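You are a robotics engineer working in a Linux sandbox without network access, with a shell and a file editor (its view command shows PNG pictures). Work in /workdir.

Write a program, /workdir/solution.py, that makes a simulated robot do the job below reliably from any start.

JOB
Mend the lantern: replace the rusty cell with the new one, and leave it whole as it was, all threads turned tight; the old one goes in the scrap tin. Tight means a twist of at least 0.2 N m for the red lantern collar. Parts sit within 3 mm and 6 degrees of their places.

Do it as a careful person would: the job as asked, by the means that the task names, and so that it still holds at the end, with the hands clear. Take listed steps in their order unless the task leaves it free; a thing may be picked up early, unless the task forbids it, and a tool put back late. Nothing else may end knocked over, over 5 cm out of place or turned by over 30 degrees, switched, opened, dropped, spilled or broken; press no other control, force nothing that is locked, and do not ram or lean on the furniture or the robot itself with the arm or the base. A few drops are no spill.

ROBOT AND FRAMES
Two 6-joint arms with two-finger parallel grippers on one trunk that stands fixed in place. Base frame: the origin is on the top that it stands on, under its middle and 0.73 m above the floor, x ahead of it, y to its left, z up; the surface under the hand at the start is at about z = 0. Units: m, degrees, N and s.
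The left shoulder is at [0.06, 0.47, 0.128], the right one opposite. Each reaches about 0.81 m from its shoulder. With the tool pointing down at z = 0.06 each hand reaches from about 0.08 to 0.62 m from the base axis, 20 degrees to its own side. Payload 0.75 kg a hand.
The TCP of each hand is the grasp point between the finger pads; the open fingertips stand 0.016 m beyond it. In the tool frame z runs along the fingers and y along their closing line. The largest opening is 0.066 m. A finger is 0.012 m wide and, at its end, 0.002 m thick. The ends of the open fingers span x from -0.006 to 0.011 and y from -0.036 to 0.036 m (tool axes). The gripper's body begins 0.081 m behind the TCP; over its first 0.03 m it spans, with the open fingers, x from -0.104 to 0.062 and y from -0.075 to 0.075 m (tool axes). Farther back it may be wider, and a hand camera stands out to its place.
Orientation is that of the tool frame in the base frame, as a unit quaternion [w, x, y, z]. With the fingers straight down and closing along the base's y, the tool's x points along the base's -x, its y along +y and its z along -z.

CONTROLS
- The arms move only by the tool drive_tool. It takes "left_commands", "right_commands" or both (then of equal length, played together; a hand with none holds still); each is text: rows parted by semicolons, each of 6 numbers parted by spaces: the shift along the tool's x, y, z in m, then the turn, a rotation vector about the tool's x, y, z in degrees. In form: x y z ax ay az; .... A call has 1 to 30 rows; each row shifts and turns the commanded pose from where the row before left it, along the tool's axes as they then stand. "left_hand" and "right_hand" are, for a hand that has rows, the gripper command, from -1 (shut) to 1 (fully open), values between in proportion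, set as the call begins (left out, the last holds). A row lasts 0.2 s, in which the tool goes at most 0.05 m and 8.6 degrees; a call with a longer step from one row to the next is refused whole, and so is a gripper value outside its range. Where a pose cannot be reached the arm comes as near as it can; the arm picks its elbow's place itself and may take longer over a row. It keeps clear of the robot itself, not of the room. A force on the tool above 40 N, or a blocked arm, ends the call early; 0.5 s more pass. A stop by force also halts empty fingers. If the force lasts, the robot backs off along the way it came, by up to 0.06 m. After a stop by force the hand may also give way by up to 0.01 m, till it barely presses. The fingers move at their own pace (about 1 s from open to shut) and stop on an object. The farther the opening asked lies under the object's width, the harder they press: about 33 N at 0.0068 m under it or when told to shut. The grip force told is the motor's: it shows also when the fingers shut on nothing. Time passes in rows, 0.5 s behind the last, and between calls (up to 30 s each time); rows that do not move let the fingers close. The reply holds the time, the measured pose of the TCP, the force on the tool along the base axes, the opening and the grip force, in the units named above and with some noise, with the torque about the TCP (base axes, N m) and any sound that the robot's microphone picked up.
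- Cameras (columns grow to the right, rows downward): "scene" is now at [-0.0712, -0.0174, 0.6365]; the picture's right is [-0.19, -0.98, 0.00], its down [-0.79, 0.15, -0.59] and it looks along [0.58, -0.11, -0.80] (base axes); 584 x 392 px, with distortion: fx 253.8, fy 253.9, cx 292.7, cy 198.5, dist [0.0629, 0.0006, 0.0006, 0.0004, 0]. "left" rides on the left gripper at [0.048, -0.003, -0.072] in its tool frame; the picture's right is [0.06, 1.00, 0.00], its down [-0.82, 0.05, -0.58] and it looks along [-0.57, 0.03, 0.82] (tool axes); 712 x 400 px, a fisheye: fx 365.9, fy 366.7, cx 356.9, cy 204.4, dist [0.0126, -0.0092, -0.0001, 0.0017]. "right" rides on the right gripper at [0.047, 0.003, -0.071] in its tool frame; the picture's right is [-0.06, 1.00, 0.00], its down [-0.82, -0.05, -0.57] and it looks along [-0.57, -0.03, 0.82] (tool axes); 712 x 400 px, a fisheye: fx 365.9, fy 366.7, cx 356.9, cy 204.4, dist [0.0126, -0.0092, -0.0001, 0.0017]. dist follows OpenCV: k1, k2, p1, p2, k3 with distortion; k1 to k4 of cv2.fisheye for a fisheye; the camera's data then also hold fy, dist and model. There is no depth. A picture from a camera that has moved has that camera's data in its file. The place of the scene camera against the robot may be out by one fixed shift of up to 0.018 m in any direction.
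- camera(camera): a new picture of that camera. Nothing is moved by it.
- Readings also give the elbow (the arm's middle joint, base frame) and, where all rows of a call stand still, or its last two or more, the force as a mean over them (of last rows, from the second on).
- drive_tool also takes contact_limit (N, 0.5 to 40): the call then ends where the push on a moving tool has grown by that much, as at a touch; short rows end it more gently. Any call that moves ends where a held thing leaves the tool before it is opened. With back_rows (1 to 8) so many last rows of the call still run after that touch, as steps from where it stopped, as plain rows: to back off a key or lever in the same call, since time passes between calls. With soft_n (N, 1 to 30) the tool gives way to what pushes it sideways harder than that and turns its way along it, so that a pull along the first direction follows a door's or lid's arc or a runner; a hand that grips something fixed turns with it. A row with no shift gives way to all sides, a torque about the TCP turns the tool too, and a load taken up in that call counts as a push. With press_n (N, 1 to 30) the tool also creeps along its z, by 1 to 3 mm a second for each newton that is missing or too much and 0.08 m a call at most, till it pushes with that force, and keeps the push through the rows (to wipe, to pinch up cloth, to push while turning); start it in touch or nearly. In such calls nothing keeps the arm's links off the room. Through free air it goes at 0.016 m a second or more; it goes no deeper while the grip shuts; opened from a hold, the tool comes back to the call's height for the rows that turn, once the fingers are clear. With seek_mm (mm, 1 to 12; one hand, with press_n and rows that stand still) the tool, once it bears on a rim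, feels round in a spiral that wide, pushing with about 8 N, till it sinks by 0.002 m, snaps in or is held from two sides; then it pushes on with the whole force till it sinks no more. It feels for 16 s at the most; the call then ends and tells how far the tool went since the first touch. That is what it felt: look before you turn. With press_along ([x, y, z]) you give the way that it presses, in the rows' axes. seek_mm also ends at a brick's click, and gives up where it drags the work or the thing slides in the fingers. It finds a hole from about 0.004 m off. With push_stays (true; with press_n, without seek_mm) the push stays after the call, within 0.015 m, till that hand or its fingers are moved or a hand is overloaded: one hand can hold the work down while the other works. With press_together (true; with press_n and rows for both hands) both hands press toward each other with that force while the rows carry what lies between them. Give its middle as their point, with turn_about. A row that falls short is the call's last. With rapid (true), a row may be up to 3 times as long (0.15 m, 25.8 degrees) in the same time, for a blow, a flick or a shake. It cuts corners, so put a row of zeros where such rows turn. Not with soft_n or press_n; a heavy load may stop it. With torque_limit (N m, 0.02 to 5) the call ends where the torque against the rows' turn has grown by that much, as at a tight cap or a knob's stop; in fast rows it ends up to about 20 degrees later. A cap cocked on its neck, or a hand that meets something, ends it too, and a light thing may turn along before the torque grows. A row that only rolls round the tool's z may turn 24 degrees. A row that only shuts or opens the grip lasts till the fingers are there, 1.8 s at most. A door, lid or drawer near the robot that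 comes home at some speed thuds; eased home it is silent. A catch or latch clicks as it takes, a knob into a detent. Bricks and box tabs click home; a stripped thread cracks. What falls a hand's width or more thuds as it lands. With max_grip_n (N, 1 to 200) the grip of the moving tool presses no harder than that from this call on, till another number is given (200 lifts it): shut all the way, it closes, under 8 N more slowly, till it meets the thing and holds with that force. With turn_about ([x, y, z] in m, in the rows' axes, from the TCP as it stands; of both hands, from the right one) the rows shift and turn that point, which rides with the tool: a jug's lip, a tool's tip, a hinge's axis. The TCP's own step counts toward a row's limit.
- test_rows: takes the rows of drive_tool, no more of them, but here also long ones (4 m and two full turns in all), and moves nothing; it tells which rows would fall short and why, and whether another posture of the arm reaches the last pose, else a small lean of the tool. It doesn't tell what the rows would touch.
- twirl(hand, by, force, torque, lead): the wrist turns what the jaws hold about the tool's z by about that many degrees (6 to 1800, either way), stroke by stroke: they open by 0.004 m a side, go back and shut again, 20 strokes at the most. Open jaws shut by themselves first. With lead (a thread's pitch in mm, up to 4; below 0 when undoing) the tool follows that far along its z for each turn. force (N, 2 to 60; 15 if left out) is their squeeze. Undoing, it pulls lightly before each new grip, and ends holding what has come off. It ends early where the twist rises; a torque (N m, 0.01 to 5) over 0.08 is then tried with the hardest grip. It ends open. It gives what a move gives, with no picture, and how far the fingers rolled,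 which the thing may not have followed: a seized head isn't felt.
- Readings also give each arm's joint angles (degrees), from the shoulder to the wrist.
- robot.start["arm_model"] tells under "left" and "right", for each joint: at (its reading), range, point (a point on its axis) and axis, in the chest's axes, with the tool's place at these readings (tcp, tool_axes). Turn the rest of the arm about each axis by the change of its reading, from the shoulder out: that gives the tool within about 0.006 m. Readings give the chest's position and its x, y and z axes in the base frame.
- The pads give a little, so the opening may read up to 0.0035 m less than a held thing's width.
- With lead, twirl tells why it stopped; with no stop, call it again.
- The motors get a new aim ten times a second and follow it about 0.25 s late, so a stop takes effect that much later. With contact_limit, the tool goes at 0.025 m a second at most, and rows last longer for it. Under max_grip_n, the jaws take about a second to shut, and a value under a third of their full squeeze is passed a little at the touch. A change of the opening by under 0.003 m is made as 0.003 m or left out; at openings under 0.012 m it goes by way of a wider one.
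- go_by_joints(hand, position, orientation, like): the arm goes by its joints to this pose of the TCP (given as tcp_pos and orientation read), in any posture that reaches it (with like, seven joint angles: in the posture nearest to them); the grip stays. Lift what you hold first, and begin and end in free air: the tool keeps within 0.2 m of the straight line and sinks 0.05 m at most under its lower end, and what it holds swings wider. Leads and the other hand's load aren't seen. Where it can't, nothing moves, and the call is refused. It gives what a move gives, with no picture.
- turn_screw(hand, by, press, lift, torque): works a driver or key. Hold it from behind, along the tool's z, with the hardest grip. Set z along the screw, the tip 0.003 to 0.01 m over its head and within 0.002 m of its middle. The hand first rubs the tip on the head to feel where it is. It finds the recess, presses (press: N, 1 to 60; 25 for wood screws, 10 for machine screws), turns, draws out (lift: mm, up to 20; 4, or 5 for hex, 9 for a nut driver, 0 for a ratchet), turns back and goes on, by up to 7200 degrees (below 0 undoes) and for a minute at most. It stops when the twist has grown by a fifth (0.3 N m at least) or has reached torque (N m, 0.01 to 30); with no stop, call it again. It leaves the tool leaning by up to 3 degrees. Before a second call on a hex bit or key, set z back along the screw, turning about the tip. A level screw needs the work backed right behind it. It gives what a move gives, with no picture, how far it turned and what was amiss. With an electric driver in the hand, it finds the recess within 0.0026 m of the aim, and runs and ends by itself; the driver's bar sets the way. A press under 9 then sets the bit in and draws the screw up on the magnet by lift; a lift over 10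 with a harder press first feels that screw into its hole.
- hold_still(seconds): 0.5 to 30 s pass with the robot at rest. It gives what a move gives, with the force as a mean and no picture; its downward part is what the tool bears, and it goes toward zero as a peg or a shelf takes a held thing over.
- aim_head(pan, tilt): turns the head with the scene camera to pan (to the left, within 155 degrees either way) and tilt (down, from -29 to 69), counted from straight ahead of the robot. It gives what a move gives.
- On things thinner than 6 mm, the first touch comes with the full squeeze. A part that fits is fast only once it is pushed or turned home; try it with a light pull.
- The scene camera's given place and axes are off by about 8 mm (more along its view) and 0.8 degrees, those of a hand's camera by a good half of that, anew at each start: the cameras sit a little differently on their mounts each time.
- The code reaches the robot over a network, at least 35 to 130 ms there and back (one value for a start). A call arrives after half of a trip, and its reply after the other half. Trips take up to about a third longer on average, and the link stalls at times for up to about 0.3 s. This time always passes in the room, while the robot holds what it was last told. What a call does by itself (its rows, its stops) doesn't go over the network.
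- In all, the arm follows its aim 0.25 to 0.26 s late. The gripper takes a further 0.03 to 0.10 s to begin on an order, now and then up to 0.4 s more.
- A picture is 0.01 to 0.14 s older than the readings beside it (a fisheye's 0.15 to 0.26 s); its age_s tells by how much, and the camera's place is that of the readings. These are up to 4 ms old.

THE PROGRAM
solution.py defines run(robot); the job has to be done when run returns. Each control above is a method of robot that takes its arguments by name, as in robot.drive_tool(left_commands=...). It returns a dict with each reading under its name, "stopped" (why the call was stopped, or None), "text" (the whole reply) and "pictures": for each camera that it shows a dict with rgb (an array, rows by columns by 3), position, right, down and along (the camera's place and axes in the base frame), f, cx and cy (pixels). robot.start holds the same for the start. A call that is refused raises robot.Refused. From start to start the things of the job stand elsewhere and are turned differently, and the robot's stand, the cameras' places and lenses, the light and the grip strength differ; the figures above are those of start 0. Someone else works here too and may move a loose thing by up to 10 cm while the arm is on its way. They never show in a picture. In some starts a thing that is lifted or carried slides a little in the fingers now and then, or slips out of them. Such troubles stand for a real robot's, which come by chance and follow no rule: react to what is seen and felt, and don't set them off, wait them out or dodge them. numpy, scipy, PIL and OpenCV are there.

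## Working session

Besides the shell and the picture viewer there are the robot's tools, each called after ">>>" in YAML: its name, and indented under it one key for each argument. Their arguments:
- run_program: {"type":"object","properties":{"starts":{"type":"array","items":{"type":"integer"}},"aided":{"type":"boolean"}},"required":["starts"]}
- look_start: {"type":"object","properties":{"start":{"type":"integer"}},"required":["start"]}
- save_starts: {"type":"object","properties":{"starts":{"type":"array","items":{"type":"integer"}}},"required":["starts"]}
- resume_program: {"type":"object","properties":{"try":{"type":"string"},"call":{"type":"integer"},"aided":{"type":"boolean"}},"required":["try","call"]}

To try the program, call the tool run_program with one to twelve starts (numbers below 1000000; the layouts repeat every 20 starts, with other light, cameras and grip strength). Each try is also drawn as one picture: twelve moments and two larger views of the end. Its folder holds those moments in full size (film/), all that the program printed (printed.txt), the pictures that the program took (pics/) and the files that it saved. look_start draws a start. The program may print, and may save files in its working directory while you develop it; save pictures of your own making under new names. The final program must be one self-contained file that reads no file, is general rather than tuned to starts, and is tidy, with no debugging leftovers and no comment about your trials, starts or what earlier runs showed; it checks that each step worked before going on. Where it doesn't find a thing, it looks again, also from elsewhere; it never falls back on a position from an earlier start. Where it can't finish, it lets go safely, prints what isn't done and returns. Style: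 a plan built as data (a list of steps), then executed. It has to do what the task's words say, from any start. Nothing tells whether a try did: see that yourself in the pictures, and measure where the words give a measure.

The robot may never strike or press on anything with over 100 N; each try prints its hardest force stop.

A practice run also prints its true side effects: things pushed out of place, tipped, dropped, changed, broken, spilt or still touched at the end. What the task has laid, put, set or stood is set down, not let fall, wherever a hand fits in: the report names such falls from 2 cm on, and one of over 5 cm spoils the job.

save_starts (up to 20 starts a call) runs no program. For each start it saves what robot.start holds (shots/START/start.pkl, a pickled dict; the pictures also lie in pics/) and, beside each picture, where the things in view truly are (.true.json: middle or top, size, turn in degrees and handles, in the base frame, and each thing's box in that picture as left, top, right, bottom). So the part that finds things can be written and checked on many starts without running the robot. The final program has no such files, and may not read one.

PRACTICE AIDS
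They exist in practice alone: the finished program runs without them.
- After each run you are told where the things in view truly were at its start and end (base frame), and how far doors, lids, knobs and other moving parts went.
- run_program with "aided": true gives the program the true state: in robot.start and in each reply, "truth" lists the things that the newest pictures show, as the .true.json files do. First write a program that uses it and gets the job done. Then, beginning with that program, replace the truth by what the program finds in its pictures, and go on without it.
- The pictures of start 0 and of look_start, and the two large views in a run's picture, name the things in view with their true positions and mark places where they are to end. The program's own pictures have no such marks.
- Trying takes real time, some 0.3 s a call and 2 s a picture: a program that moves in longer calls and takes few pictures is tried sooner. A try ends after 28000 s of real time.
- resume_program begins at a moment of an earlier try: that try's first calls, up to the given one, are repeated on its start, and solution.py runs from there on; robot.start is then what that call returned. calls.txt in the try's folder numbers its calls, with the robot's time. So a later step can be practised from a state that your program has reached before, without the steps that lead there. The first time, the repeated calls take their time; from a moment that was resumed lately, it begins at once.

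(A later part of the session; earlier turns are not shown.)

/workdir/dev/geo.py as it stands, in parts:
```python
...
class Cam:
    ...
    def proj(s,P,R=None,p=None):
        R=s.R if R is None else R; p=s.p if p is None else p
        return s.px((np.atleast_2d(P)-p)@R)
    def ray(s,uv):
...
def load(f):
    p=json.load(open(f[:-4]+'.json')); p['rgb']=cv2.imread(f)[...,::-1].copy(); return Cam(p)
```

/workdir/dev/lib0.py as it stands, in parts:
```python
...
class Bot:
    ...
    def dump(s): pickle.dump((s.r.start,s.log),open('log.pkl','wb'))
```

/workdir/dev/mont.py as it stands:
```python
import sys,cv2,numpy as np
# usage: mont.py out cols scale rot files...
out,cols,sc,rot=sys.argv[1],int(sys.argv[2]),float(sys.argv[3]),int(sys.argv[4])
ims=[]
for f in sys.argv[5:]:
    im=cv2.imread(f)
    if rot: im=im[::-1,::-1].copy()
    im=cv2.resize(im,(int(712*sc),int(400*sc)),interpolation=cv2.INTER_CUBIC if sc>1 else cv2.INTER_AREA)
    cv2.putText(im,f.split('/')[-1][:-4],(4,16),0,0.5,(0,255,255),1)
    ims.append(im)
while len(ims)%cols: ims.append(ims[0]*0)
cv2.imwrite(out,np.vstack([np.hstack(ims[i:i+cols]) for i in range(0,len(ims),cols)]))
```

>>> run_program:
  starts: [0,6,8]
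  aided: true

```text
start 0: the program ran to its end; ended at 95 s after 121 calls; force stops 0; side effects: none; picture: runs/003_start0/film.png
truly, at the start (base frame, m): cell middle [0.319, 0.05, 0.035], turned 66.0 degrees; white light head middle [0.33, 0.16, 0.085], turned -90.0 degrees; silver reflector middle [0.33, 0.16, 0.09], turned -90.0 degrees; clear lantern globe middle [0.33, 0.16, 0.092], turned -90.0 degrees; red lantern collar middle [0.33, 0.16, 0.059], turned -90.0 degrees; scrap tin top [0.349, -0.082, 0.004], turned -166.0 degrees; scrap tin middle [0.349, -0.082, 0.02], turned -166.0 degrees; red lantern foot middle [0.329, 0.16, 0.028], turned -90.0 degrees; leaflet middle [0.554, 0.165, 0.133], turned -88.0 degrees; porcelain fuse cover middle [0.38, -0.36, 0.016], turned -86.0 degrees; red cartridge fuse middle [0.275, -0.368, 0.011], turned -86.0 degrees
truly, at the end (base frame, m): cell middle [0.319, 0.05, 0.035], turned 66.0 degrees; white light head middle [0.33, 0.16, 0.085], turned -90.0 degrees; silver reflector middle [0.33, 0.16, 0.09], turned -90.0 degrees; clear lantern globe middle [0.33, 0.16, 0.092], turned -90.0 degrees; red lantern collar middle [0.33, 0.16, 0.059], turned -90.0 degrees; scrap tin top [0.349, -0.082, 0.004], turned -166.0 degrees; red cartridge fuse middle [0.275, -0.368, 0.011], turned -86.0 degrees; blue cartridge fuse middle [0.275, -0.434, 0.011], turned -87.0 degrees; porcelain fuse cover middle [0.38, -0.36, 0.016], turned -86.0 degrees; scrap tin middle [0.349, -0.082, 0.02], turned -166.0 degrees; porcelain fuse cover middle [0.38, -0.43, 0.016], turned -88.0 degrees; yellow cartridge fuse middle [0.275, -0.5, 0.011], turned -95.0 degrees; red lantern foot middle [0.329, 0.16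, 0.028], turned -90.0 degrees; brown switch dome middle [0.49, -0.335, 0.013], turned -90.0 degrees; porcelain fuse cover middle [0.38, -0.5, 0.016], turned -93.0 degrees; porcelain tumbler switch middle [0.49, -0.42, 0.02], turned -90.0 degrees
.7] M [0.05, 0.0, 0.01] w 0.066 0.1 stop None []
95 right t 76.3 [0.3004 0.045  0.1691] err [2.2499 0.6123 0.853 ] [-0.3  0.4 -0.6] F [-4.3, -7.0, -2.6] M [0.02, -0.08, 0.03] w 0.066 0.0 stop None []
97 right t 77.5 [0.2426 0.0483 0.147 ] err [ -1.9172   1.9051 -13.    ] [-1.1  0.7  0.7] F [2.2, 8.0, 0.4] M [-0.06, 0.04, -0.03] w 0.066 0.2 stop None []
99 right t 78.7 [0.2674 0.0047 0.1651] err [1.8765 1.3978 2.0295] [ 0.5 -0.7 -0.3] F [3.6, 6.0, -0.5] M [0.09, -0.07, -0.02] w 0.066 0.1 stop None []
101 right t 79.9 [0.3147 0.0033 0.1788] err [-2.9714 -3.8443  6.9609] [ 0.7  0.1 -0.2] F [-3.0, -5.7, -2.7] M [0.02, -0.06, -0.02] w 0.066 0.0 stop None []
103 right t 81.5 [0.2333 0.0783 0.1612] err [-3.9985 -0.1498  1.2   ] [0.2 0.2 0.9] F [-2.2, -8.1, -2.9] M [0.1, 0.05, 0.01] w 0.066 0.1 stop None []
105 right t 83.1 [0.319  0.0162 0.1526] err [ 6.5115  0.5074 -9.614 ] [-1. -0. -1.] F [4.5, 6.4, 0.1] M [0.07, -0.09, -0.03] w 0.066 0.0 stop None []
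107 right t 85.8 [ 0.1985 -0.2488  0.2059] err [-1.5  1.2  5.9] [ 1.1 -0.3  0.7] F [1.7, 3.4, 0.9] M [0.1, -0.04, -0.02] w 0.066 0.1 stop None []
108 right t 86.9 [ 0.1986 -0.2492  0.2058]  F [2.0, 3.6, 1.2] M [0.02, -0.08, 0.0] w 0.066 0.0 stop None []
110 right t 88.3 [ 0.1986 -0.2495  0.2057]  F [1.2, 2.0, 0.1] M [0.07, -0.09, -0.02] w 0.053 0.1 stop None []
112 right t 89.7 [ 0.1988 -0.25    0.2057]  F [1.6, 1.6, 1.0] M [0.13, -0.01, -0.02] w 0.04 0.1 stop None []
114 right t 91.1 [ 0.1987 -0.2501  0.2056]  F [2.0, 1.3, 1.4] M [-0.01, 0.04, 0.02] w 0.026 0.1 stop None []
116 right t 92.5 [ 0.1986 -0.2502  0.2055]  F [2.2, 2.2, 0.9] M [0.0, 0.04, 0.01] w 0.013 0.0 stop None []
118 right t 93.9 [ 0.1985 -0.2503  0.2055]  F [1.3, 3.3, 0.6] M [-0.01, 0.05, 0.01] w 0.0 25.6 stop None []
clock: 95.2
left_tcp_pos: [0.1982, 0.4001, 0.2491]
left_orientation: [0.002, -0.002, 1.0, -0.001]
left_force: [0.9, -0.3, 0.1]
left_moment: [-0.01, -0.01, -0.03]
left_gripper_width: 0.066
left_gripper_force: 0.0
left_joint angles: [26.8, -38.8, 0.0, 119.3, 0.0, 99.3, 27.0]
left_elbow: [-0.067, 0.534, 0.3992]
right_tcp_pos: [0.1985, -0.2504, 0.2055]
right_orientation: [0.002, -0.004, 1.0, 0.01]
right_force: [1.9, 3.0, 1.0]
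right_moment: [0.03, 0.03, -0.01]
right_gripper_width: 0.0
right_gripper_force: 25.3
right_joint angles: [57.4, -19.3, 0.0, 114.2, 0.5, 84.1, 56.8]
right_elbow: [0.0372, -0.5061, 0.4309]
chest position: [0.0001, 0.0, 0.128]
chest axes: [[1.0, 0.0, 0.0], [0.0, 1.0, 0.0], [0.0, 0.0, 1.0]]
head pan, tilt: [0.0, 55.0]

start 6: the program ran to its end; ended at 105 s after 121 calls; force stops 0; side effects: none; picture: runs/003_start6/film.png
truly, at the start (base frame, m): cell middle [0.366, -0.09, 0.035], turned 52.0 degrees; white light head middle [0.28, 0.11, 0.085], turned -90.0 degrees; silver reflector middle [0.28, 0.11, 0.09], turned -90.0 degrees; clear lantern globe middle [0.28, 0.11, 0.092], turned -90.0 degrees; red lantern collar middle [0.28, 0.11, 0.059], turned -90.0 degrees; scrap tin top [0.162, -0.064, 0.004], turned 26.0 degrees; leaflet middle [0.547, 0.201, 0.133], turned -94.0 degrees; red lantern foot middle [0.279, 0.11, 0.028], turned -90.0 degrees; scrap tin middle [0.162, -0.064, 0.02], turned 26.0 degrees; brown switch dome middle [0.44, -0.385, 0.013], turned -90.0 degrees; porcelain fuse cover middle [0.33, -0.41, 0.016], turned -86.0 degrees; red cartridge fuse middle [0.225, -0.418, 0.011], turned -86.0 degrees
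truly, at the end (base frame, m): cell middle [0.366, -0.09, 0.035], turned 52.0 degrees; white light head middle [0.28, 0.11, 0.085], turned -90.0 degrees; silver reflector middle [0.28, 0.11, 0.09], turned -90.0 degrees; clear lantern globe middle [0.28, 0.11, 0.092], turned -90.0 degrees; red lantern collar middle [0.28, 0.11, 0.059], turned -90.0 degrees; scrap tin top [0.162, -0.064, 0.004], turned 26.0 degrees; red cartridge fuse middle [0.225, -0.418, 0.011], turned -86.0 degrees; scrap tin middle [0.162, -0.064, 0.02], turned 26.0 degrees; porcelain fuse cover middle [0.33, -0.41, 0.016], turned -86.0 degrees; blue cartridge fuse middle [0.225, -0.484, 0.011], turned -87.0 degrees; porcelain fuse cover middle [0.33, -0.48, 0.016], turned -88.0 degrees; brown switch dome middle [0.44, -0.385, 0.013], turned -90.0 degrees; yellow cartridge fuse middle [0.225, -0.55, 0.011], turned -95.0 degrees; porcelain fuse cover middle [0.33, -0.55, 0.016], turned -93.0 degrees; porcelain tumbler switch middle [0.44, -0.47, 0.02], turned -90.0 degrees; red lantern foot middle [0.279, 0.11, 0.028], turned -90.0 degrees
6 0.0 stop None []
95 right t 83.1 [ 0.2492 -0.0061  0.1685] err [ 1.0499 -0.4877  0.253 ] [ 0.1 -0.  -0.6] F [-2.8, -4.5, -0.5] M [0.06, -0.03, 0.0] w 0.066 0.0 stop None []
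97 right t 84.5 [ 0.1925 -0.0001  0.1512] err [-2.0172  3.5051 -8.8   ] [-1.4  0.9  0.2] F [0.4, 5.9, 0.3] M [-0.1, 0.03, -0.03] w 0.066 0.1 stop None []
99 right t 85.8 [ 0.2185 -0.0469  0.1645] err [ 2.9765 -0.2022  1.4295] [ 0.5 -0.9 -0.2] F [2.3, 5.5, 0.2] M [0.05, -0.1, 0.0] w 0.066 0.1 stop None []
101 right t 87.2 [ 0.2671 -0.0474  0.1771] err [-0.5714 -4.5443  5.2609] [ 0.9 -0.   0.1] F [-2.2, -4.1, -2.0] M [0.07, -0.1, -0.04] w 0.066 0.0 stop None []
103 right t 88.9 [0.1841 0.0283 0.1607] err [-3.1985 -0.1498  0.7   ] [0.1 0.3 0.5] F [-0.5, -6.0, -1.2] M [0.15, 0.05, -0.02] w 0.066 0.1 stop None []
105 right t 90.7 [ 0.268  -0.0307  0.1554] err [ 5.5115  3.6074 -6.814 ] [-1.1  0.1 -0.6] F [3.9, 6.1, -0.2] M [0.05, -0.1, -0.03] w 0.066 0.0 stop None []
107 right t 93.4 [ 0.1994 -0.2501  0.2038] err [-0.6 -0.1  3.8] [ 1.  -0.1  0.9] F [1.7, 3.2, 1.8] M [0.1, -0.11, -0.01] w 0.066 0.0 stop None []
108 right t 94.7 [ 0.1985 -0.2515  0.203 ]  F [2.5, 3.6, 0.3] M [0.07, -0.11, 0.01] w 0.066 0.0 stop None []
110 right t 96.2 [ 0.1978 -0.2522  0.2034]  F [1.6, 3.0, 0.0] M [0.03, 0.03, 0.0] w 0.053 0.1 stop None []
112 right t 98.3 [ 0.1973 -0.2527  0.2034]  F [0.4, 0.6, -0.8] M [0.07, -0.12, 0.03] w 0.04 0.1 stop None []
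114 right t 99.9 [ 0.1973 -0.2527  0.2034]  F [1.4, 1.6, 1.3] M [-0.12, 0.11, -0.03] w 0.026 0.0 stop None []
116 right t 101.4 [ 0.1973 -0.2527  0.2034]  F [1.3, 1.5, 0.5] M [-0.02, 0.06, 0.02] w 0.013 0.0 stop None []
118 right t 103.0 [ 0.1975 -0.2527  0.2034]  F [1.0, 2.1, 0.3] M [-0.01, 0.02, -0.04] w 0.0 22.4 stop None []
clock: 104.5
left_tcp_pos: [0.1977, 0.4007, 0.2494]
left_orientation: [0.004, -0.001, 1.0, -0.003]
left_force: [-0.3, -0.5, 1.3]
left_moment: [-0.08, -0.02, -0.03]
left_gripper_width: 0.066
left_gripper_force: 0.0
left_joint angles: [26.5, -39.1, 0.0, 119.4, 0.1, 99.3, 26.6]
left_elbow: [-0.0681, 0.5339, 0.3981]
right_tcp_pos: [0.1975, -0.2528, 0.2034]
right_orientation: [-0.001, -0.004, 1.0, 0.008]
right_force: [1.3, 2.1, -0.4]
right_moment: [-0.04, 0.03, 0.0]
right_gripper_width: 0.0
right_gripper_force: 22.8
right_joint angles: [57.2, -19.5, 0.0, 114.8, 0.6, 84.0, 56.7]
right_elbow: [0.0359, -0.507, 0.4309]
chest position: [0.0002, -0.0001, 0.1279]
chest axes: [[1.0, 0.0, 0.0], [0.0, 1.0, 0.0], [0.0, 0.0, 1.0]]
head pan, tilt: [0.1, 55.1]

start 8: the program ran to its end; ended at 98 s after 121 calls; force stops 0; side effects: none; picture: runs/003_start8/film.png
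truly, at the start (base frame, m): cell middle [0.246, -0.037, 0.035], turned 122.0 degrees; white light head middle [0.33, 0.01, 0.085], turned -90.0 degrees; silver reflector middle [0.33, 0.01, 0.09], turned -90.0 degrees; clear lantern globe middle [0.33, 0.01, 0.092], turned -90.0 degrees; red lantern collar middle [0.33, 0.01, 0.059], turned -90.0 degrees; scrap tin top [0.292, -0.229, 0.004], turned -176.0 degrees; red lantern foot middle [0.329, 0.01, 0.028], turned -90.0 degrees; scrap tin middle [0.292, -0.229, 0.02], turned -176.0 degrees; leaflet middle [0.59, -0.006, 0.133], turned -70.0 degrees
truly, at the end (base frame, m): cell middle [0.246, -0.037, 0.035], turned 122.0 degrees; white light head middle [0.33, 0.01, 0.085], turned -90.0 degrees; silver reflector middle [0.33, 0.01, 0.09], turned -90.0 degrees; clear lantern globe middle [0.33, 0.01, 0.092], turned -90.0 degrees; red lantern collar middle [0.33, 0.01, 0.059], turned -90.0 degrees; scrap tin top [0.292, -0.229, 0.004], turned -176.0 degrees; scrap tin middle [0.292, -0.229, 0.02], turned -176.0 degrees; red cartridge fuse middle [0.275, -0.518, 0.011], turned -86.0 degrees; red lantern foot middle [0.329, 0.01, 0.028], turned -90.0 degrees; porcelain fuse cover middle [0.38, -0.51, 0.016], turned -86.0 degrees; blue cartridge fuse middle [0.275, -0.584, 0.011], turned -87.0 degrees; brown switch dome middle [0.49, -0.485, 0.013], turned -90.0 degrees; porcelain fuse cover middle [0.38, -0.58, 0.016], turned -88.0 degrees
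0.0 stop None []
95 right t 77.3 [ 0.298  -0.1054  0.1677] err [-0.1501  0.2123 -0.547 ] [-0.1  0.4 -0.2] F [-3.0, -4.7, -1.3] M [0.05, -0.13, -0.02] w 0.066 0.1 stop None []
97 right t 78.8 [ 0.2476 -0.1009  0.1573] err [ 3.0828  2.7051 -2.7   ] [-0.7  0.3  0.1] F [3.0, 4.7, 0.9] M [-0.07, 0.08, -0.03] w 0.066 0.1 stop None []
99 right t 80.0 [ 0.2636 -0.1488  0.1599] err [-1.9235 -2.1022 -3.1705] [-0.4  0.  -0. ] F [0.1, -0.1, -3.0] M [0.05, -0.08, -0.01] w 0.066 0.0 stop None []
101 right t 81.3 [ 0.3156 -0.1436  0.179 ] err [-2.0714 -0.7443  7.1609] [ 0.8 -0.2 -0.1] F [-3.8, -3.1, -2.2] M [0.04, -0.14, -0.02] w 0.066 0.1 stop None []
103 right t 83.0 [ 0.2387 -0.0713  0.1598] err [ 1.4015  0.2502 -0.2   ] [0.3 0.2 0.4] F [-1.3, -4.9, -2.0] M [0.09, 0.03, 0.0] w 0.066 0.0 stop None []
105 right t 84.7 [ 0.3124 -0.1335  0.1612] err [-0.0885  0.8074 -1.014 ] [-0.6 -0.1 -0.4] F [-1.9, -1.6, -0.6] M [0.07, -0.11, -0.03] w 0.066 0.0 stop None []
107 right t 87.6 [ 0.2038 -0.2464  0.2003] err [3.8 3.6 0.3] [ 0.7 -0.1  0.3] F [2.6, 4.4, 0.8] M [0.11, -0.06, 0.03] w 0.066 0.0 stop None []
108 right t 88.8 [ 0.2032 -0.2474  0.1997]  F [2.0, 3.9, 1.0] M [0.05, -0.03, 0.04] w 0.066 0.1 stop None []
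110 right t 90.3 [ 0.203  -0.2478  0.2002]  F [2.3, 3.5, 1.1] M [0.01, 0.04, -0.01] w 0.053 0.1 stop None []
112 right t 91.8 [ 0.2023 -0.2474  0.1999]  F [2.2, 3.0, 0.6] M [-0.07, 0.02, 0.02] w 0.0399 0.0 stop None []
114 right t 93.2 [ 0.2025 -0.2478  0.1998]  F [2.8, 3.0, 0.1] M [0.06, 0.06, 0.02] w 0.026 0.1 stop None []
116 right t 94.7 [ 0.2022 -0.2477  0.1998]  F [1.7, 3.5, 0.5] M [0.01, 0.04, -0.04] w 0.0129 0.0 stop None []
118 right t 96.2 [ 0.2018 -0.2477  0.1997]  F [1.4, 3.4, 0.0] M [0.04, -0.08, -0.02] w 0.0 26.0 stop None []
clock: 97.6
left_tcp_pos: [0.1978, 0.4001, 0.251]
left_orientation: [0.001, -0.003, 1.0, -0.004]
left_force: [-0.3, -0.9, -0.2]
left_moment: [-0.02, -0.04, -0.01]
left_gripper_width: 0.066
left_gripper_force: 0.1
left_joint angles: [26.5, -38.9, 0.0, 119.0, 0.3, 99.7, 27.0]
left_elbow: [-0.0671, 0.5329, 0.399]
right_tcp_pos: [0.2018, -0.2478, 0.1997]
right_orientation: [0.001, -0.002, 1.0, 0.005]
right_force: [1.3, 1.9, 0.2]
right_moment: [0.05, -0.05, 0.01]
right_gripper_width: 0.0
right_gripper_force: 25.7
right_joint angles: [57.3, -18.1, 0.0, 114.2, 0.3, 83.3, 56.9]
right_elbow: [0.04, -0.501, 0.4319]
chest position: [0.0002, -0.0, 0.1278]
chest axes: [[1.0, 0.0, 0.0], [0.0, 1.0, 0.0], [0.0, 0.0, 1.0]]
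head pan, tilt: [0.1, 55.1]
```

```bash
cd /workdir; ls runs/003_start6/pics/*.png | wc -l; python3 dev/mont.py dev/m.png 5 0.5 0 $(ls runs/003_start6/pics/*t.png | sed -n '3~2p')
```

```text
61
```

View /workdir/dev/m.png

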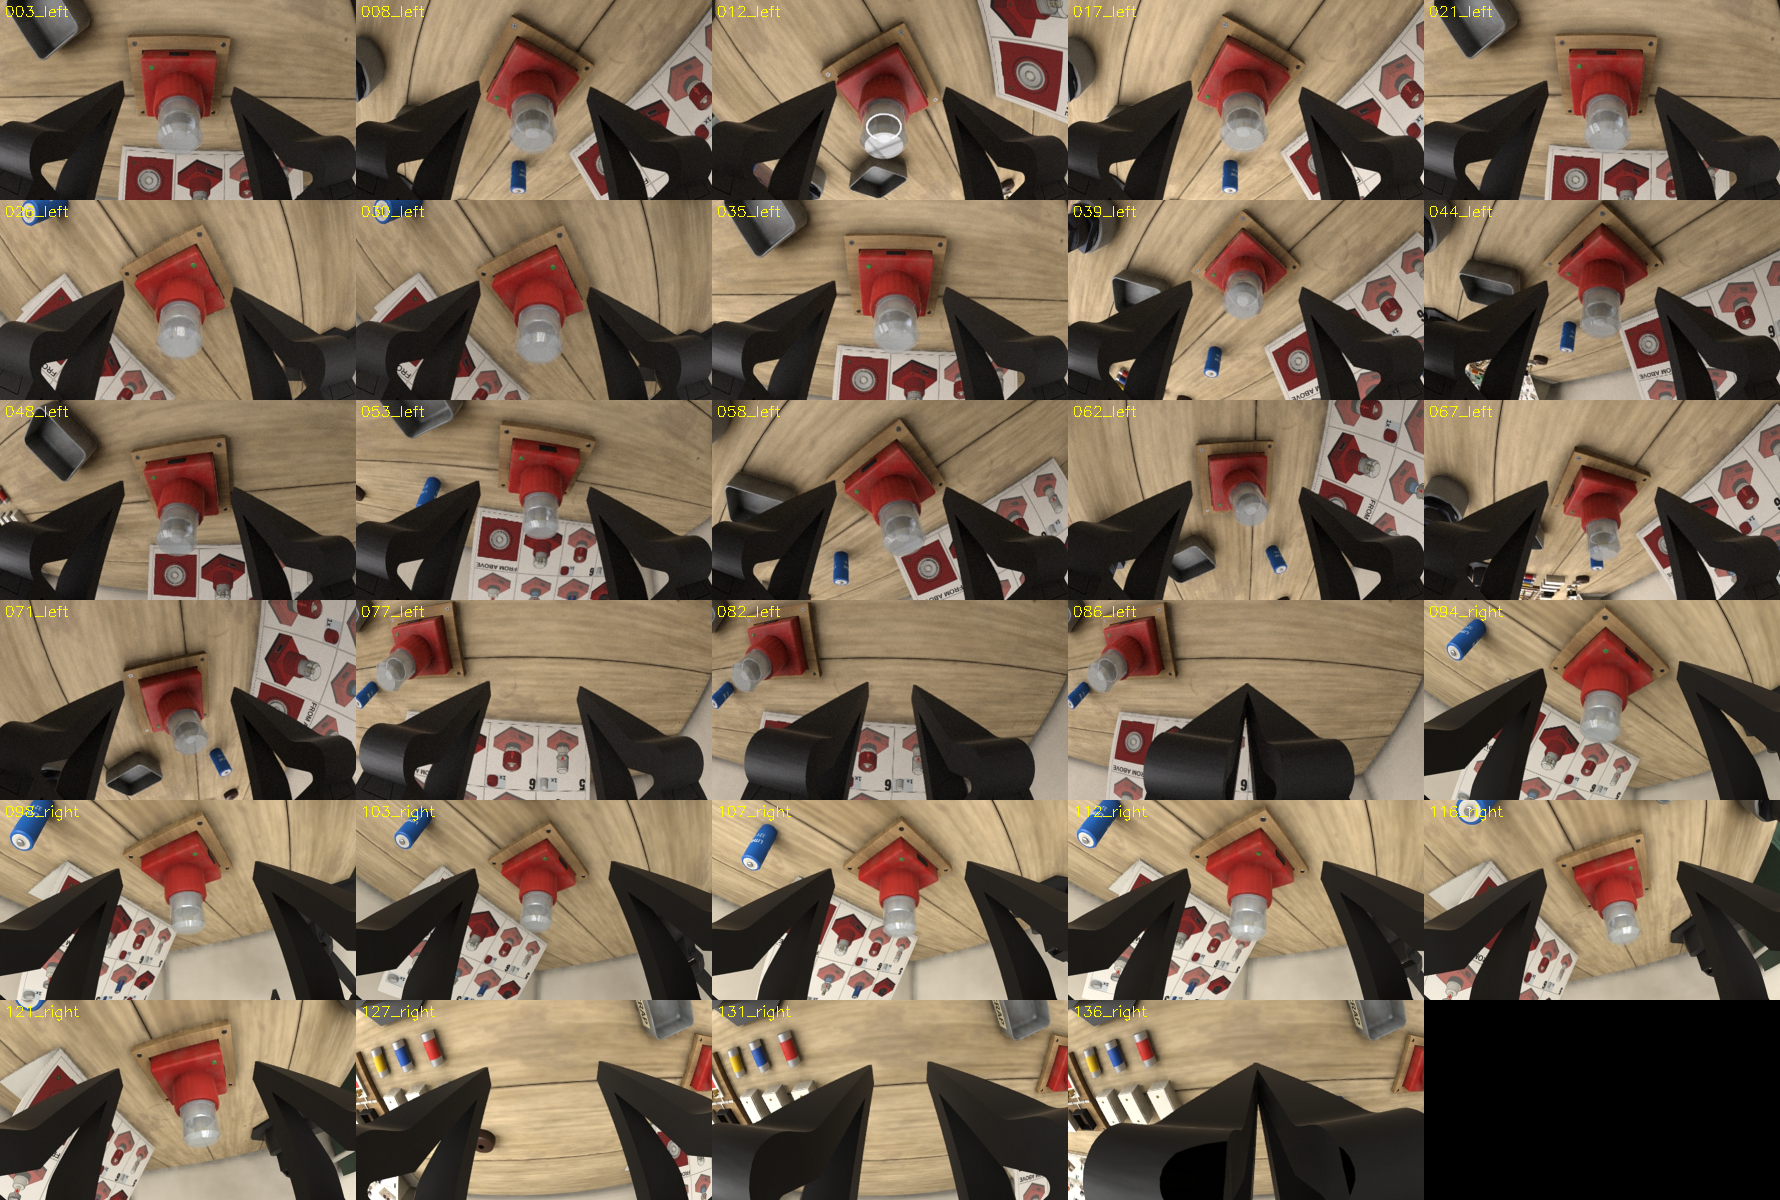

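```bash
cd /workdir; cat > dev/fit1.py <<'E'
import sys;sys.path.insert(0,'dev')
from geo import *
from scipy.optimize import least_squares
G=dict(a=0.046,zt=0.036,zf=0.011,s=0.055,zs=0.011,lx=-0.035,ly=-0.035,rc=0.029)
def sample(img,uv):
    uv=uv.astype(np.float32)
    return cv2.remap(img,uv[...,0],uv[...,1],cv2.INTER_LINEAR,borderMode=cv2.BORDER_REPLICATE)
def redness(c): return (c[...,0]-c[...,1])/(c.sum(-1)+30)
def box_edges(c,G,n=14):
    # returns (ids) param-free descriptors: unit coords
    out=[];t=np.linspace(-.85,.85,n)
    dirs=[(1,0),(0,1),(-1,0),(0,-1)];vis=[c[0]*d[0]+c[1]*d[1]>G['a'] for d in dirs]
    for i,d in enumerate(dirs):
        e=(-d[1],d[0]);xy=np.array(d)+t[:,None]*np.array(e)
        for q in xy: out.append([*q,0 if vis[i] else 1,e[0],e[1],0])
        if vis[i]!=vis[(i+1)%4]:
            for z in np.linspace(.2,.8,4): out.append([d[0]+e[0],d[1]+e[1],z,0,0,1])
    return np.array(out,float)
def box_pts(E,G):
    P=np.c_[E[:,:2]*G['a'],G['zf']+E[:,2]*(G['zt']-G['zf'])]
    v=E[:,5]==1
    P[v,:2]*=1-G.get('bv',0)/G['a']
    P[~v&(E[:,2]==1),2]-=G.get('bt',0)
    P[~v&(E[:,2]==0),:2]*=1+G.get('gap',0)/G['a']
    return P
def cyl_edges(c,r,z0,z1,n=8):
    d=np.hypot(c[0],c[1])
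    if d<r*1.05: return np.zeros((0,3))
    a=np.arctan2(c[1],c[0]);b=np.arccos(r/d)
    return np.array([[r*np.cos(a+s*b),r*np.sin(a+s*b),z] for s in (-1,1) for z in np.linspace(z0,z1,n)])
def hidden(c,P,r,z0,z1):
    t=np.linspace(0,1,60)[None,:,None];Q=P[:,None]+(c-P)[:,None]*t*0.7
    return ((np.hypot(Q[...,0],Q[...,1])<r)&(Q[...,2]>z0)&(Q[...,2]<z1)).any(1)
def find_edges(img,uv,nr,reach):
    t=np.arange(-reach-3,reach+3.01,.5)
    pr=sample(img,uv[:,None]+nr[:,None]*t[None,:,None]);s=redness(pr)
    ins=np.clip((s[:,:-12]-.18)/.12,0,1);outs=np.clip((.3-s[:,12:])/.1,0,1)*(pr[:,12:].sum(-1)>130)
    q=ins*outs*np.clip(s[:,4:-8]-s[:,8:-4],0,None)*np.exp(-.5*(t[6:-6]/(reach+1))**2)
    k=q.argmax(1);ok=q.max(1)>.04
    e=uv+nr*t[6:-6][k][:,None]
    t=np.arange(-3,3.01,.5)
    for i in range(2):
        pr=sample(img,e[:,None]+nr[:,None]*t[None,:,None]);a=pr[:,0];d=pr[:,-1]-a
        f=np.clip(((pr-a[:,None])*d[:,None]).sum(-1)/((d*d).sum(-1)+1)[:,None],0,1)
        e=e+nr*(3-(f[:,1:]+f[:,:-1]).sum(1)*.25)[:,None]
    h,w=img.shape[:2]
    return e,ok&(e[:,0]>3)&(e[:,0]<w-4)&(e[:,1]>3)&(e[:,1]<h-4)
def spot(cam,img,R,p,P,rad):
    g=np.linspace(-2.2,2.2,33)*rad;X,Y=np.meshgrid(g,g);P=P.copy();P0=P.copy()
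    for i in range(4):
        uv=cam.proj(P+np.c_[X.ravel(),Y.ravel(),0*X.ravel()],R,p).reshape(33,33,2)
        if uv[8:-8,8:-8].min()<0 or uv[8:-8,8:-8,0].max()>img.shape[1]-1 or uv[8:-8,8:-8,1].max()>img.shape[0]-1: return None
        c=sample(img,uv);r=np.hypot(X,Y)/rad
        ring=c[(r>1.4)&(r<1.9)];bg=np.median(ring,0)
        d=np.abs((c[...,0]-c[...,2])-(bg[0]-bg[2])) if rad>0 else 0
        top=np.percentile(d[r<1.5],85)
        if top<20: return None
        w=np.clip((d/top-.3)/.4,0,1)*(r<1.6)
        P[:2]+=[(w*X).sum()/w.sum(),(w*Y).sum()/w.sum()]
    if (d[(r>1.35)&(r<1.75)]>.6*top).mean()>.08 or (d[r<.7]>.5*top).mean()<.8: return None
    return cam.proj(P,R,p)[0]
def spots(G):
    s=G['s'];return np.array([[s,s,G['zs']],[s,-s,G['zs']],[-s,s,G['zs']],[-s,-s,G['zs']],[G['lx'],G['ly'],G['zt']]])
def resid(cam,R,p,o,G):
    P=box_pts(o['E'],G);r=[((cam.proj(P,R,p)-o['e'])*o['n']).sum(1)*.5]
    if len(o['ce']):
        Q=o['cP'].copy();Q[:,:2]*=G['rc']/o['rc'];r.append(((cam.proj(Q,R,p)-o['ce'])*o['cn']).sum(1)*.5)
    if o['si']: r.append((cam.proj(spots(G)[o['si']],R,p)-o['s']).ravel()*1.5)
    return np.concatenate(r)
def normals(cam,R,p,P,T,C):
    uv=cam.proj(P,R,p);t=cam.proj(P+T*1e-3,R,p)-uv;n=np.c_[t[:,1],-t[:,0]];n/=np.linalg.norm(n,axis=1)[:,None]
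    return uv,n*np.sign((n*(uv-cam.proj(C,R,p))).sum(1))[:,None]
def fit(cam,L,G=G):
    img=cam.rgb.astype(np.float32);R=cam.R;p=cam.p-L
    # coarse shift
    m=(redness(cv2.blur(img,(3,3)))>.25).astype(np.float32)
    a=G['a'];tm=np.zeros(m.shape,np.uint8)
    cv2.fillConvexPoly(tm,cv2.convexHull(cam.proj(np.array([[x*a,y*a,z] for x in(-1,1) for y in (-1,1) for z in (.011,.036)]),R,p).astype(np.int32)),1)
    k=tm*2.-cv2.dilate(tm,np.ones((31,31)));W=60
    sc=cv2.matchTemplate(np.pad(m,W),k.astype(np.float32),cv2.TM_CCORR);j=np.array(np.unravel_index(sc.argmax(),sc.shape))[::-1]-W
    c=cam.proj([0,0,.03],R,p);r0=cam.ray(c)[0];r1=cam.ray(c+j)[0];R=R@Rot.from_rotvec(np.cross(r1,r0)).as_matrix()
    R0,p0=R,p
    for reach in (14,10,6,4,3,3):
        E=box_edges(p,G);P=box_pts(E,G);k=~(hidden(p,P,.032,.036,.082)|hidden(p,P,.025,.036,.127));E=E[k];P=P[k]
        uv,n=normals(cam,R,p,P,E[:,3:],np.array([0,0,.024]));e,ok=find_edges(img,uv,n,reach)
        o=dict(E=E[ok],e=e[ok],n=n[ok],si=[],ce=[])
        Q=cyl_edges(p,G['rc'],.045,.076)
        if len(Q):
            uv,n=normals(cam,R,p,Q,np.array([0,0,1.]),Q*[0,0,1]);e,ok=find_edges(img,uv,n,reach);o.update(cP=Q[ok],ce=e[ok],cn=n[ok],rc=G['rc'])
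        if reach<5:
            S=spots(G);s=[]
            for i in range(5):
                if hidden(p,S[i:i+1],.033,.036,.127)[0]: continue
                q=spot(cam,img,R,p,S[i],.0035)
                if q is not None: o['si'].append(i);s.append(q)
            o['s']=np.array(s)
        def up(x):
            D=Rot.from_rotvec(x[:3]).as_matrix();return D@R0,p0+x[3:]
        f=lambda x:np.r_[resid(cam,*up(x),o,G),x[:3]/.1,x[3:]/.02]
        x=least_squares(f,np.zeros(6),loss='soft_l1',f_scale=.5,x_scale=[.01]*3+[.002]*3).x;R,p=up(x)
    o['res']=resid(cam,R,p,o,G)
    return R,p,o
if __name__=='__main__':
    from multiprocessing import Pool
    data=[]
    for s,L in ((0,[.33,.16,0]),(6,[.28,.11,0]),(8,[.33,.01,0])):
        st,log=pickle.load(open(f'runs/003_start{s}/log.pkl','rb'))
        for i,(name,k,r) in enumerate(log):
            if name=='drive_tool': last=r;lk=k
            if name=='camera' and k['camera']!='scene' and k['camera']+'_hand' not in lk:
                cam=Cam(r['pictures'][k['camera']]);R,p,o=fit(cam,np.array(L))
                data.append(dict(s=s,L=np.array(L),h=k['camera'],cam=cam,R=R,p=p,o=o,read={a:b for a,b in last.items() if a not in('pictures','truth')},model=st['arm_model']))
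                if i%10==1: print(s,k['camera'],len(o['e']),len(o['ce']),o['si'],np.std(o['res']).round(2),(p+L-cam.p)*1000,np.degrees(Rot.from_matrix(R@cam.R.T).as_rotvec()))
    pickle.dump(data,open('dev/d1.pkl','wb'))
    print([k for k in log[1][2]])
E
time python3 dev/fit1.py
```

```text
0 right 48 7 [1, 2, 3, 4] 1.3 [-8.0944 -4.6622 -6.9597] [ 4.0925 -2.8233  3.262 ]
0 right 49 12 [2, 3, 4] 0.98 [-11.1181   2.6086   4.5247] [ 1.3516 -2.0043  2.7586]
0 right 52 5 [1, 2, 3, 4] 1.11 [-11.2252   0.4452  -0.0067] [ 1.8082 -4.0185  0.9801]
6 right 48 7 [1, 2, 3, 4] 1.45 [  3.8047  -1.578  -23.309 ] [ 2.6816 -3.0487 -0.8627]
6 right 49 12 [1, 2, 3, 4] 1.19 [ 6.7574  7.5201 -8.8352] [ 0.7596 -0.6897 -1.084 ]
6 right 51 5 [1, 2, 3, 4] 1.22 [ -3.0706  11.1001 -10.2191] [-1.5436 -1.9831 -2.015 ]
8 right 48 8 [1, 2, 3, 4] 1.46 [ -4.011   -7.7035 -18.3972] [ 3.0645 -0.1061  0.7819]
8 right 40 12 [1, 2, 3, 4] 1.27 [-1.2485 -1.461  -6.5566] [0.5664 1.074  0.2849]
8 right 52 5 [1, 2, 3, 4] 1.19 [-8.6568  1.3523 -6.6771] [ 0.8947 -0.6917 -0.4299]
['stopped', 'text', 'clock', 'left_tcp_pos', 'left_orientation', 'left_force', 'left_moment', 'left_gripper_width', 'left_gripper_force', 'left_joint angles', 'left_elbow', 'right_tcp_pos', 'right_orientation', 'right_force', 'right_moment', 'right_gripper_width', 'right_gripper_force', 'right_joint angles', 'right_elbow', "left joints allow a turn about the tool's z of", 'chest position', 'chest axes', 'head pan, tilt', 'truth', 'pictures']
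real	0m13.241s
user	0m12.474s
sys	0m0.808s
```

```bash
cd /workdir; cat > dev/ba2.py <<'E'
import sys;sys.path.insert(0,'dev')
from fit1 import *
from scipy.sparse import lil_matrix
data=pickle.load(open('dev/d1.pkl','rb'))
G.update(bv=0.0005,bt=0.0005,gap=0.0)
keys=['a','zt','zf','lx','ly','rc','bv','bt','gap']
for it in range(3):
    D=data[::2]
    def f(x):
        g={**G,**{k:G[k]+x[i] for i,k in enumerate(keys)}};n=len(keys)
        return [resid(d['cam'],Rot.from_rotvec(x[n+6*j:n+6*j+3]).as_matrix()@d['R'],d['p']+x[n+6*j+3:n+6*j+6],d['o'],g) for j,d in enumerate(D)]
    n=len(keys);x0=np.zeros(n+6*len(D));rs=f(x0);S=lil_matrix((sum(map(len,rs)),len(x0)));a=0
    for j,r in enumerate(rs): S[a:a+len(r),:n]=1;S[a:a+len(r),n+6*j:n+6*j+6]=1;a+=len(r)
    r=least_squares(lambda x:np.concatenate(f(x)),x0,jac_sparsity=S,loss='soft_l1',f_scale=.4,x_scale='jac',max_nfev=40)
    for i,k in enumerate(keys): G[k]+=r.x[i]
    print({k:round(v*1000,2) for k,v in G.items()},np.std(r.fun),np.median(abs(r.fun)))
    for d in data: d['R'],d['p'],d['o']=fit(d['cam'],d['L'],G)
pickle.dump(data,open('dev/d1.pkl','wb'));pickle.dump(G,open('dev/G.pkl','wb'))
ims=[]
for d in data[3::22]:
    c=d['cam'];o=d['o'];u=c.proj([0,0,.03],d['R'],d['p'])[0].astype(int);im=cv2.resize(c.rgb[...,::-1],None,fx=3,fy=3,interpolation=cv2.INTER_CUBIC)
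    for e in np.r_[o['e'],o['ce'],o['s']]: cv2.circle(im,tuple((e*3+1).round().astype(int)),2,(0,255,255),-1)
    for e in c.proj(np.r_[box_pts(o['E'],G),spots(G)],d['R'],d['p']): cv2.circle(im,tuple((e*3+1).round().astype(int)),1,(255,0,0),-1)
    ims.append(cv2.getRectSubPix(im,(620,620),(float(u[0]*3),float(u[1]*3-40))))
cv2.imwrite('dev/m.png',np.vstack([np.hstack(ims[:3]),np.hstack(ims[3:6])]))
E
time python3 dev/ba2.py
```

```text
{'a': np.float64(44.43), 'zt': np.float64(34.78), 'zf': np.float64(8.78), 's': 55.0, 'zs': 11.0, 'lx': np.float64(-33.37), 'ly': np.float64(-31.59), 'rc': np.float64(28.24), 'bv': np.float64(0.12), 'bt': np.float64(1.92), 'gap': np.float64(1.17)} 0.5957035553752206 0.20048140841771556
{'a': np.float64(44.38), 'zt': np.float64(34.7), 'zf': np.float64(8.89), 's': 55.0, 'zs': 11.0, 'lx': np.float64(-33.33), 'ly': np.float64(-31.5), 'rc': np.float64(28.05), 'bv': np.float64(0.27), 'bt': np.float64(1.87), 'gap': np.float64(1.29)} 0.5696896722307703 0.20323670918790776
{'a': np.float64(44.44), 'zt': np.float64(34.68), 'zf': np.float64(9.07), 's': 55.0, 'zs': 11.0, 'lx': np.float64(-33.3), 'ly': np.float64(-31.49), 'rc': np.float64(28.03), 'bv': np.float64(0.34), 'bt': np.float64(1.93), 'gap': np.float64(1.34)} 0.5653014354403549 0.19988504432625634
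real	0m51.941s
user	0m50.491s
sys	0m1.386s
```

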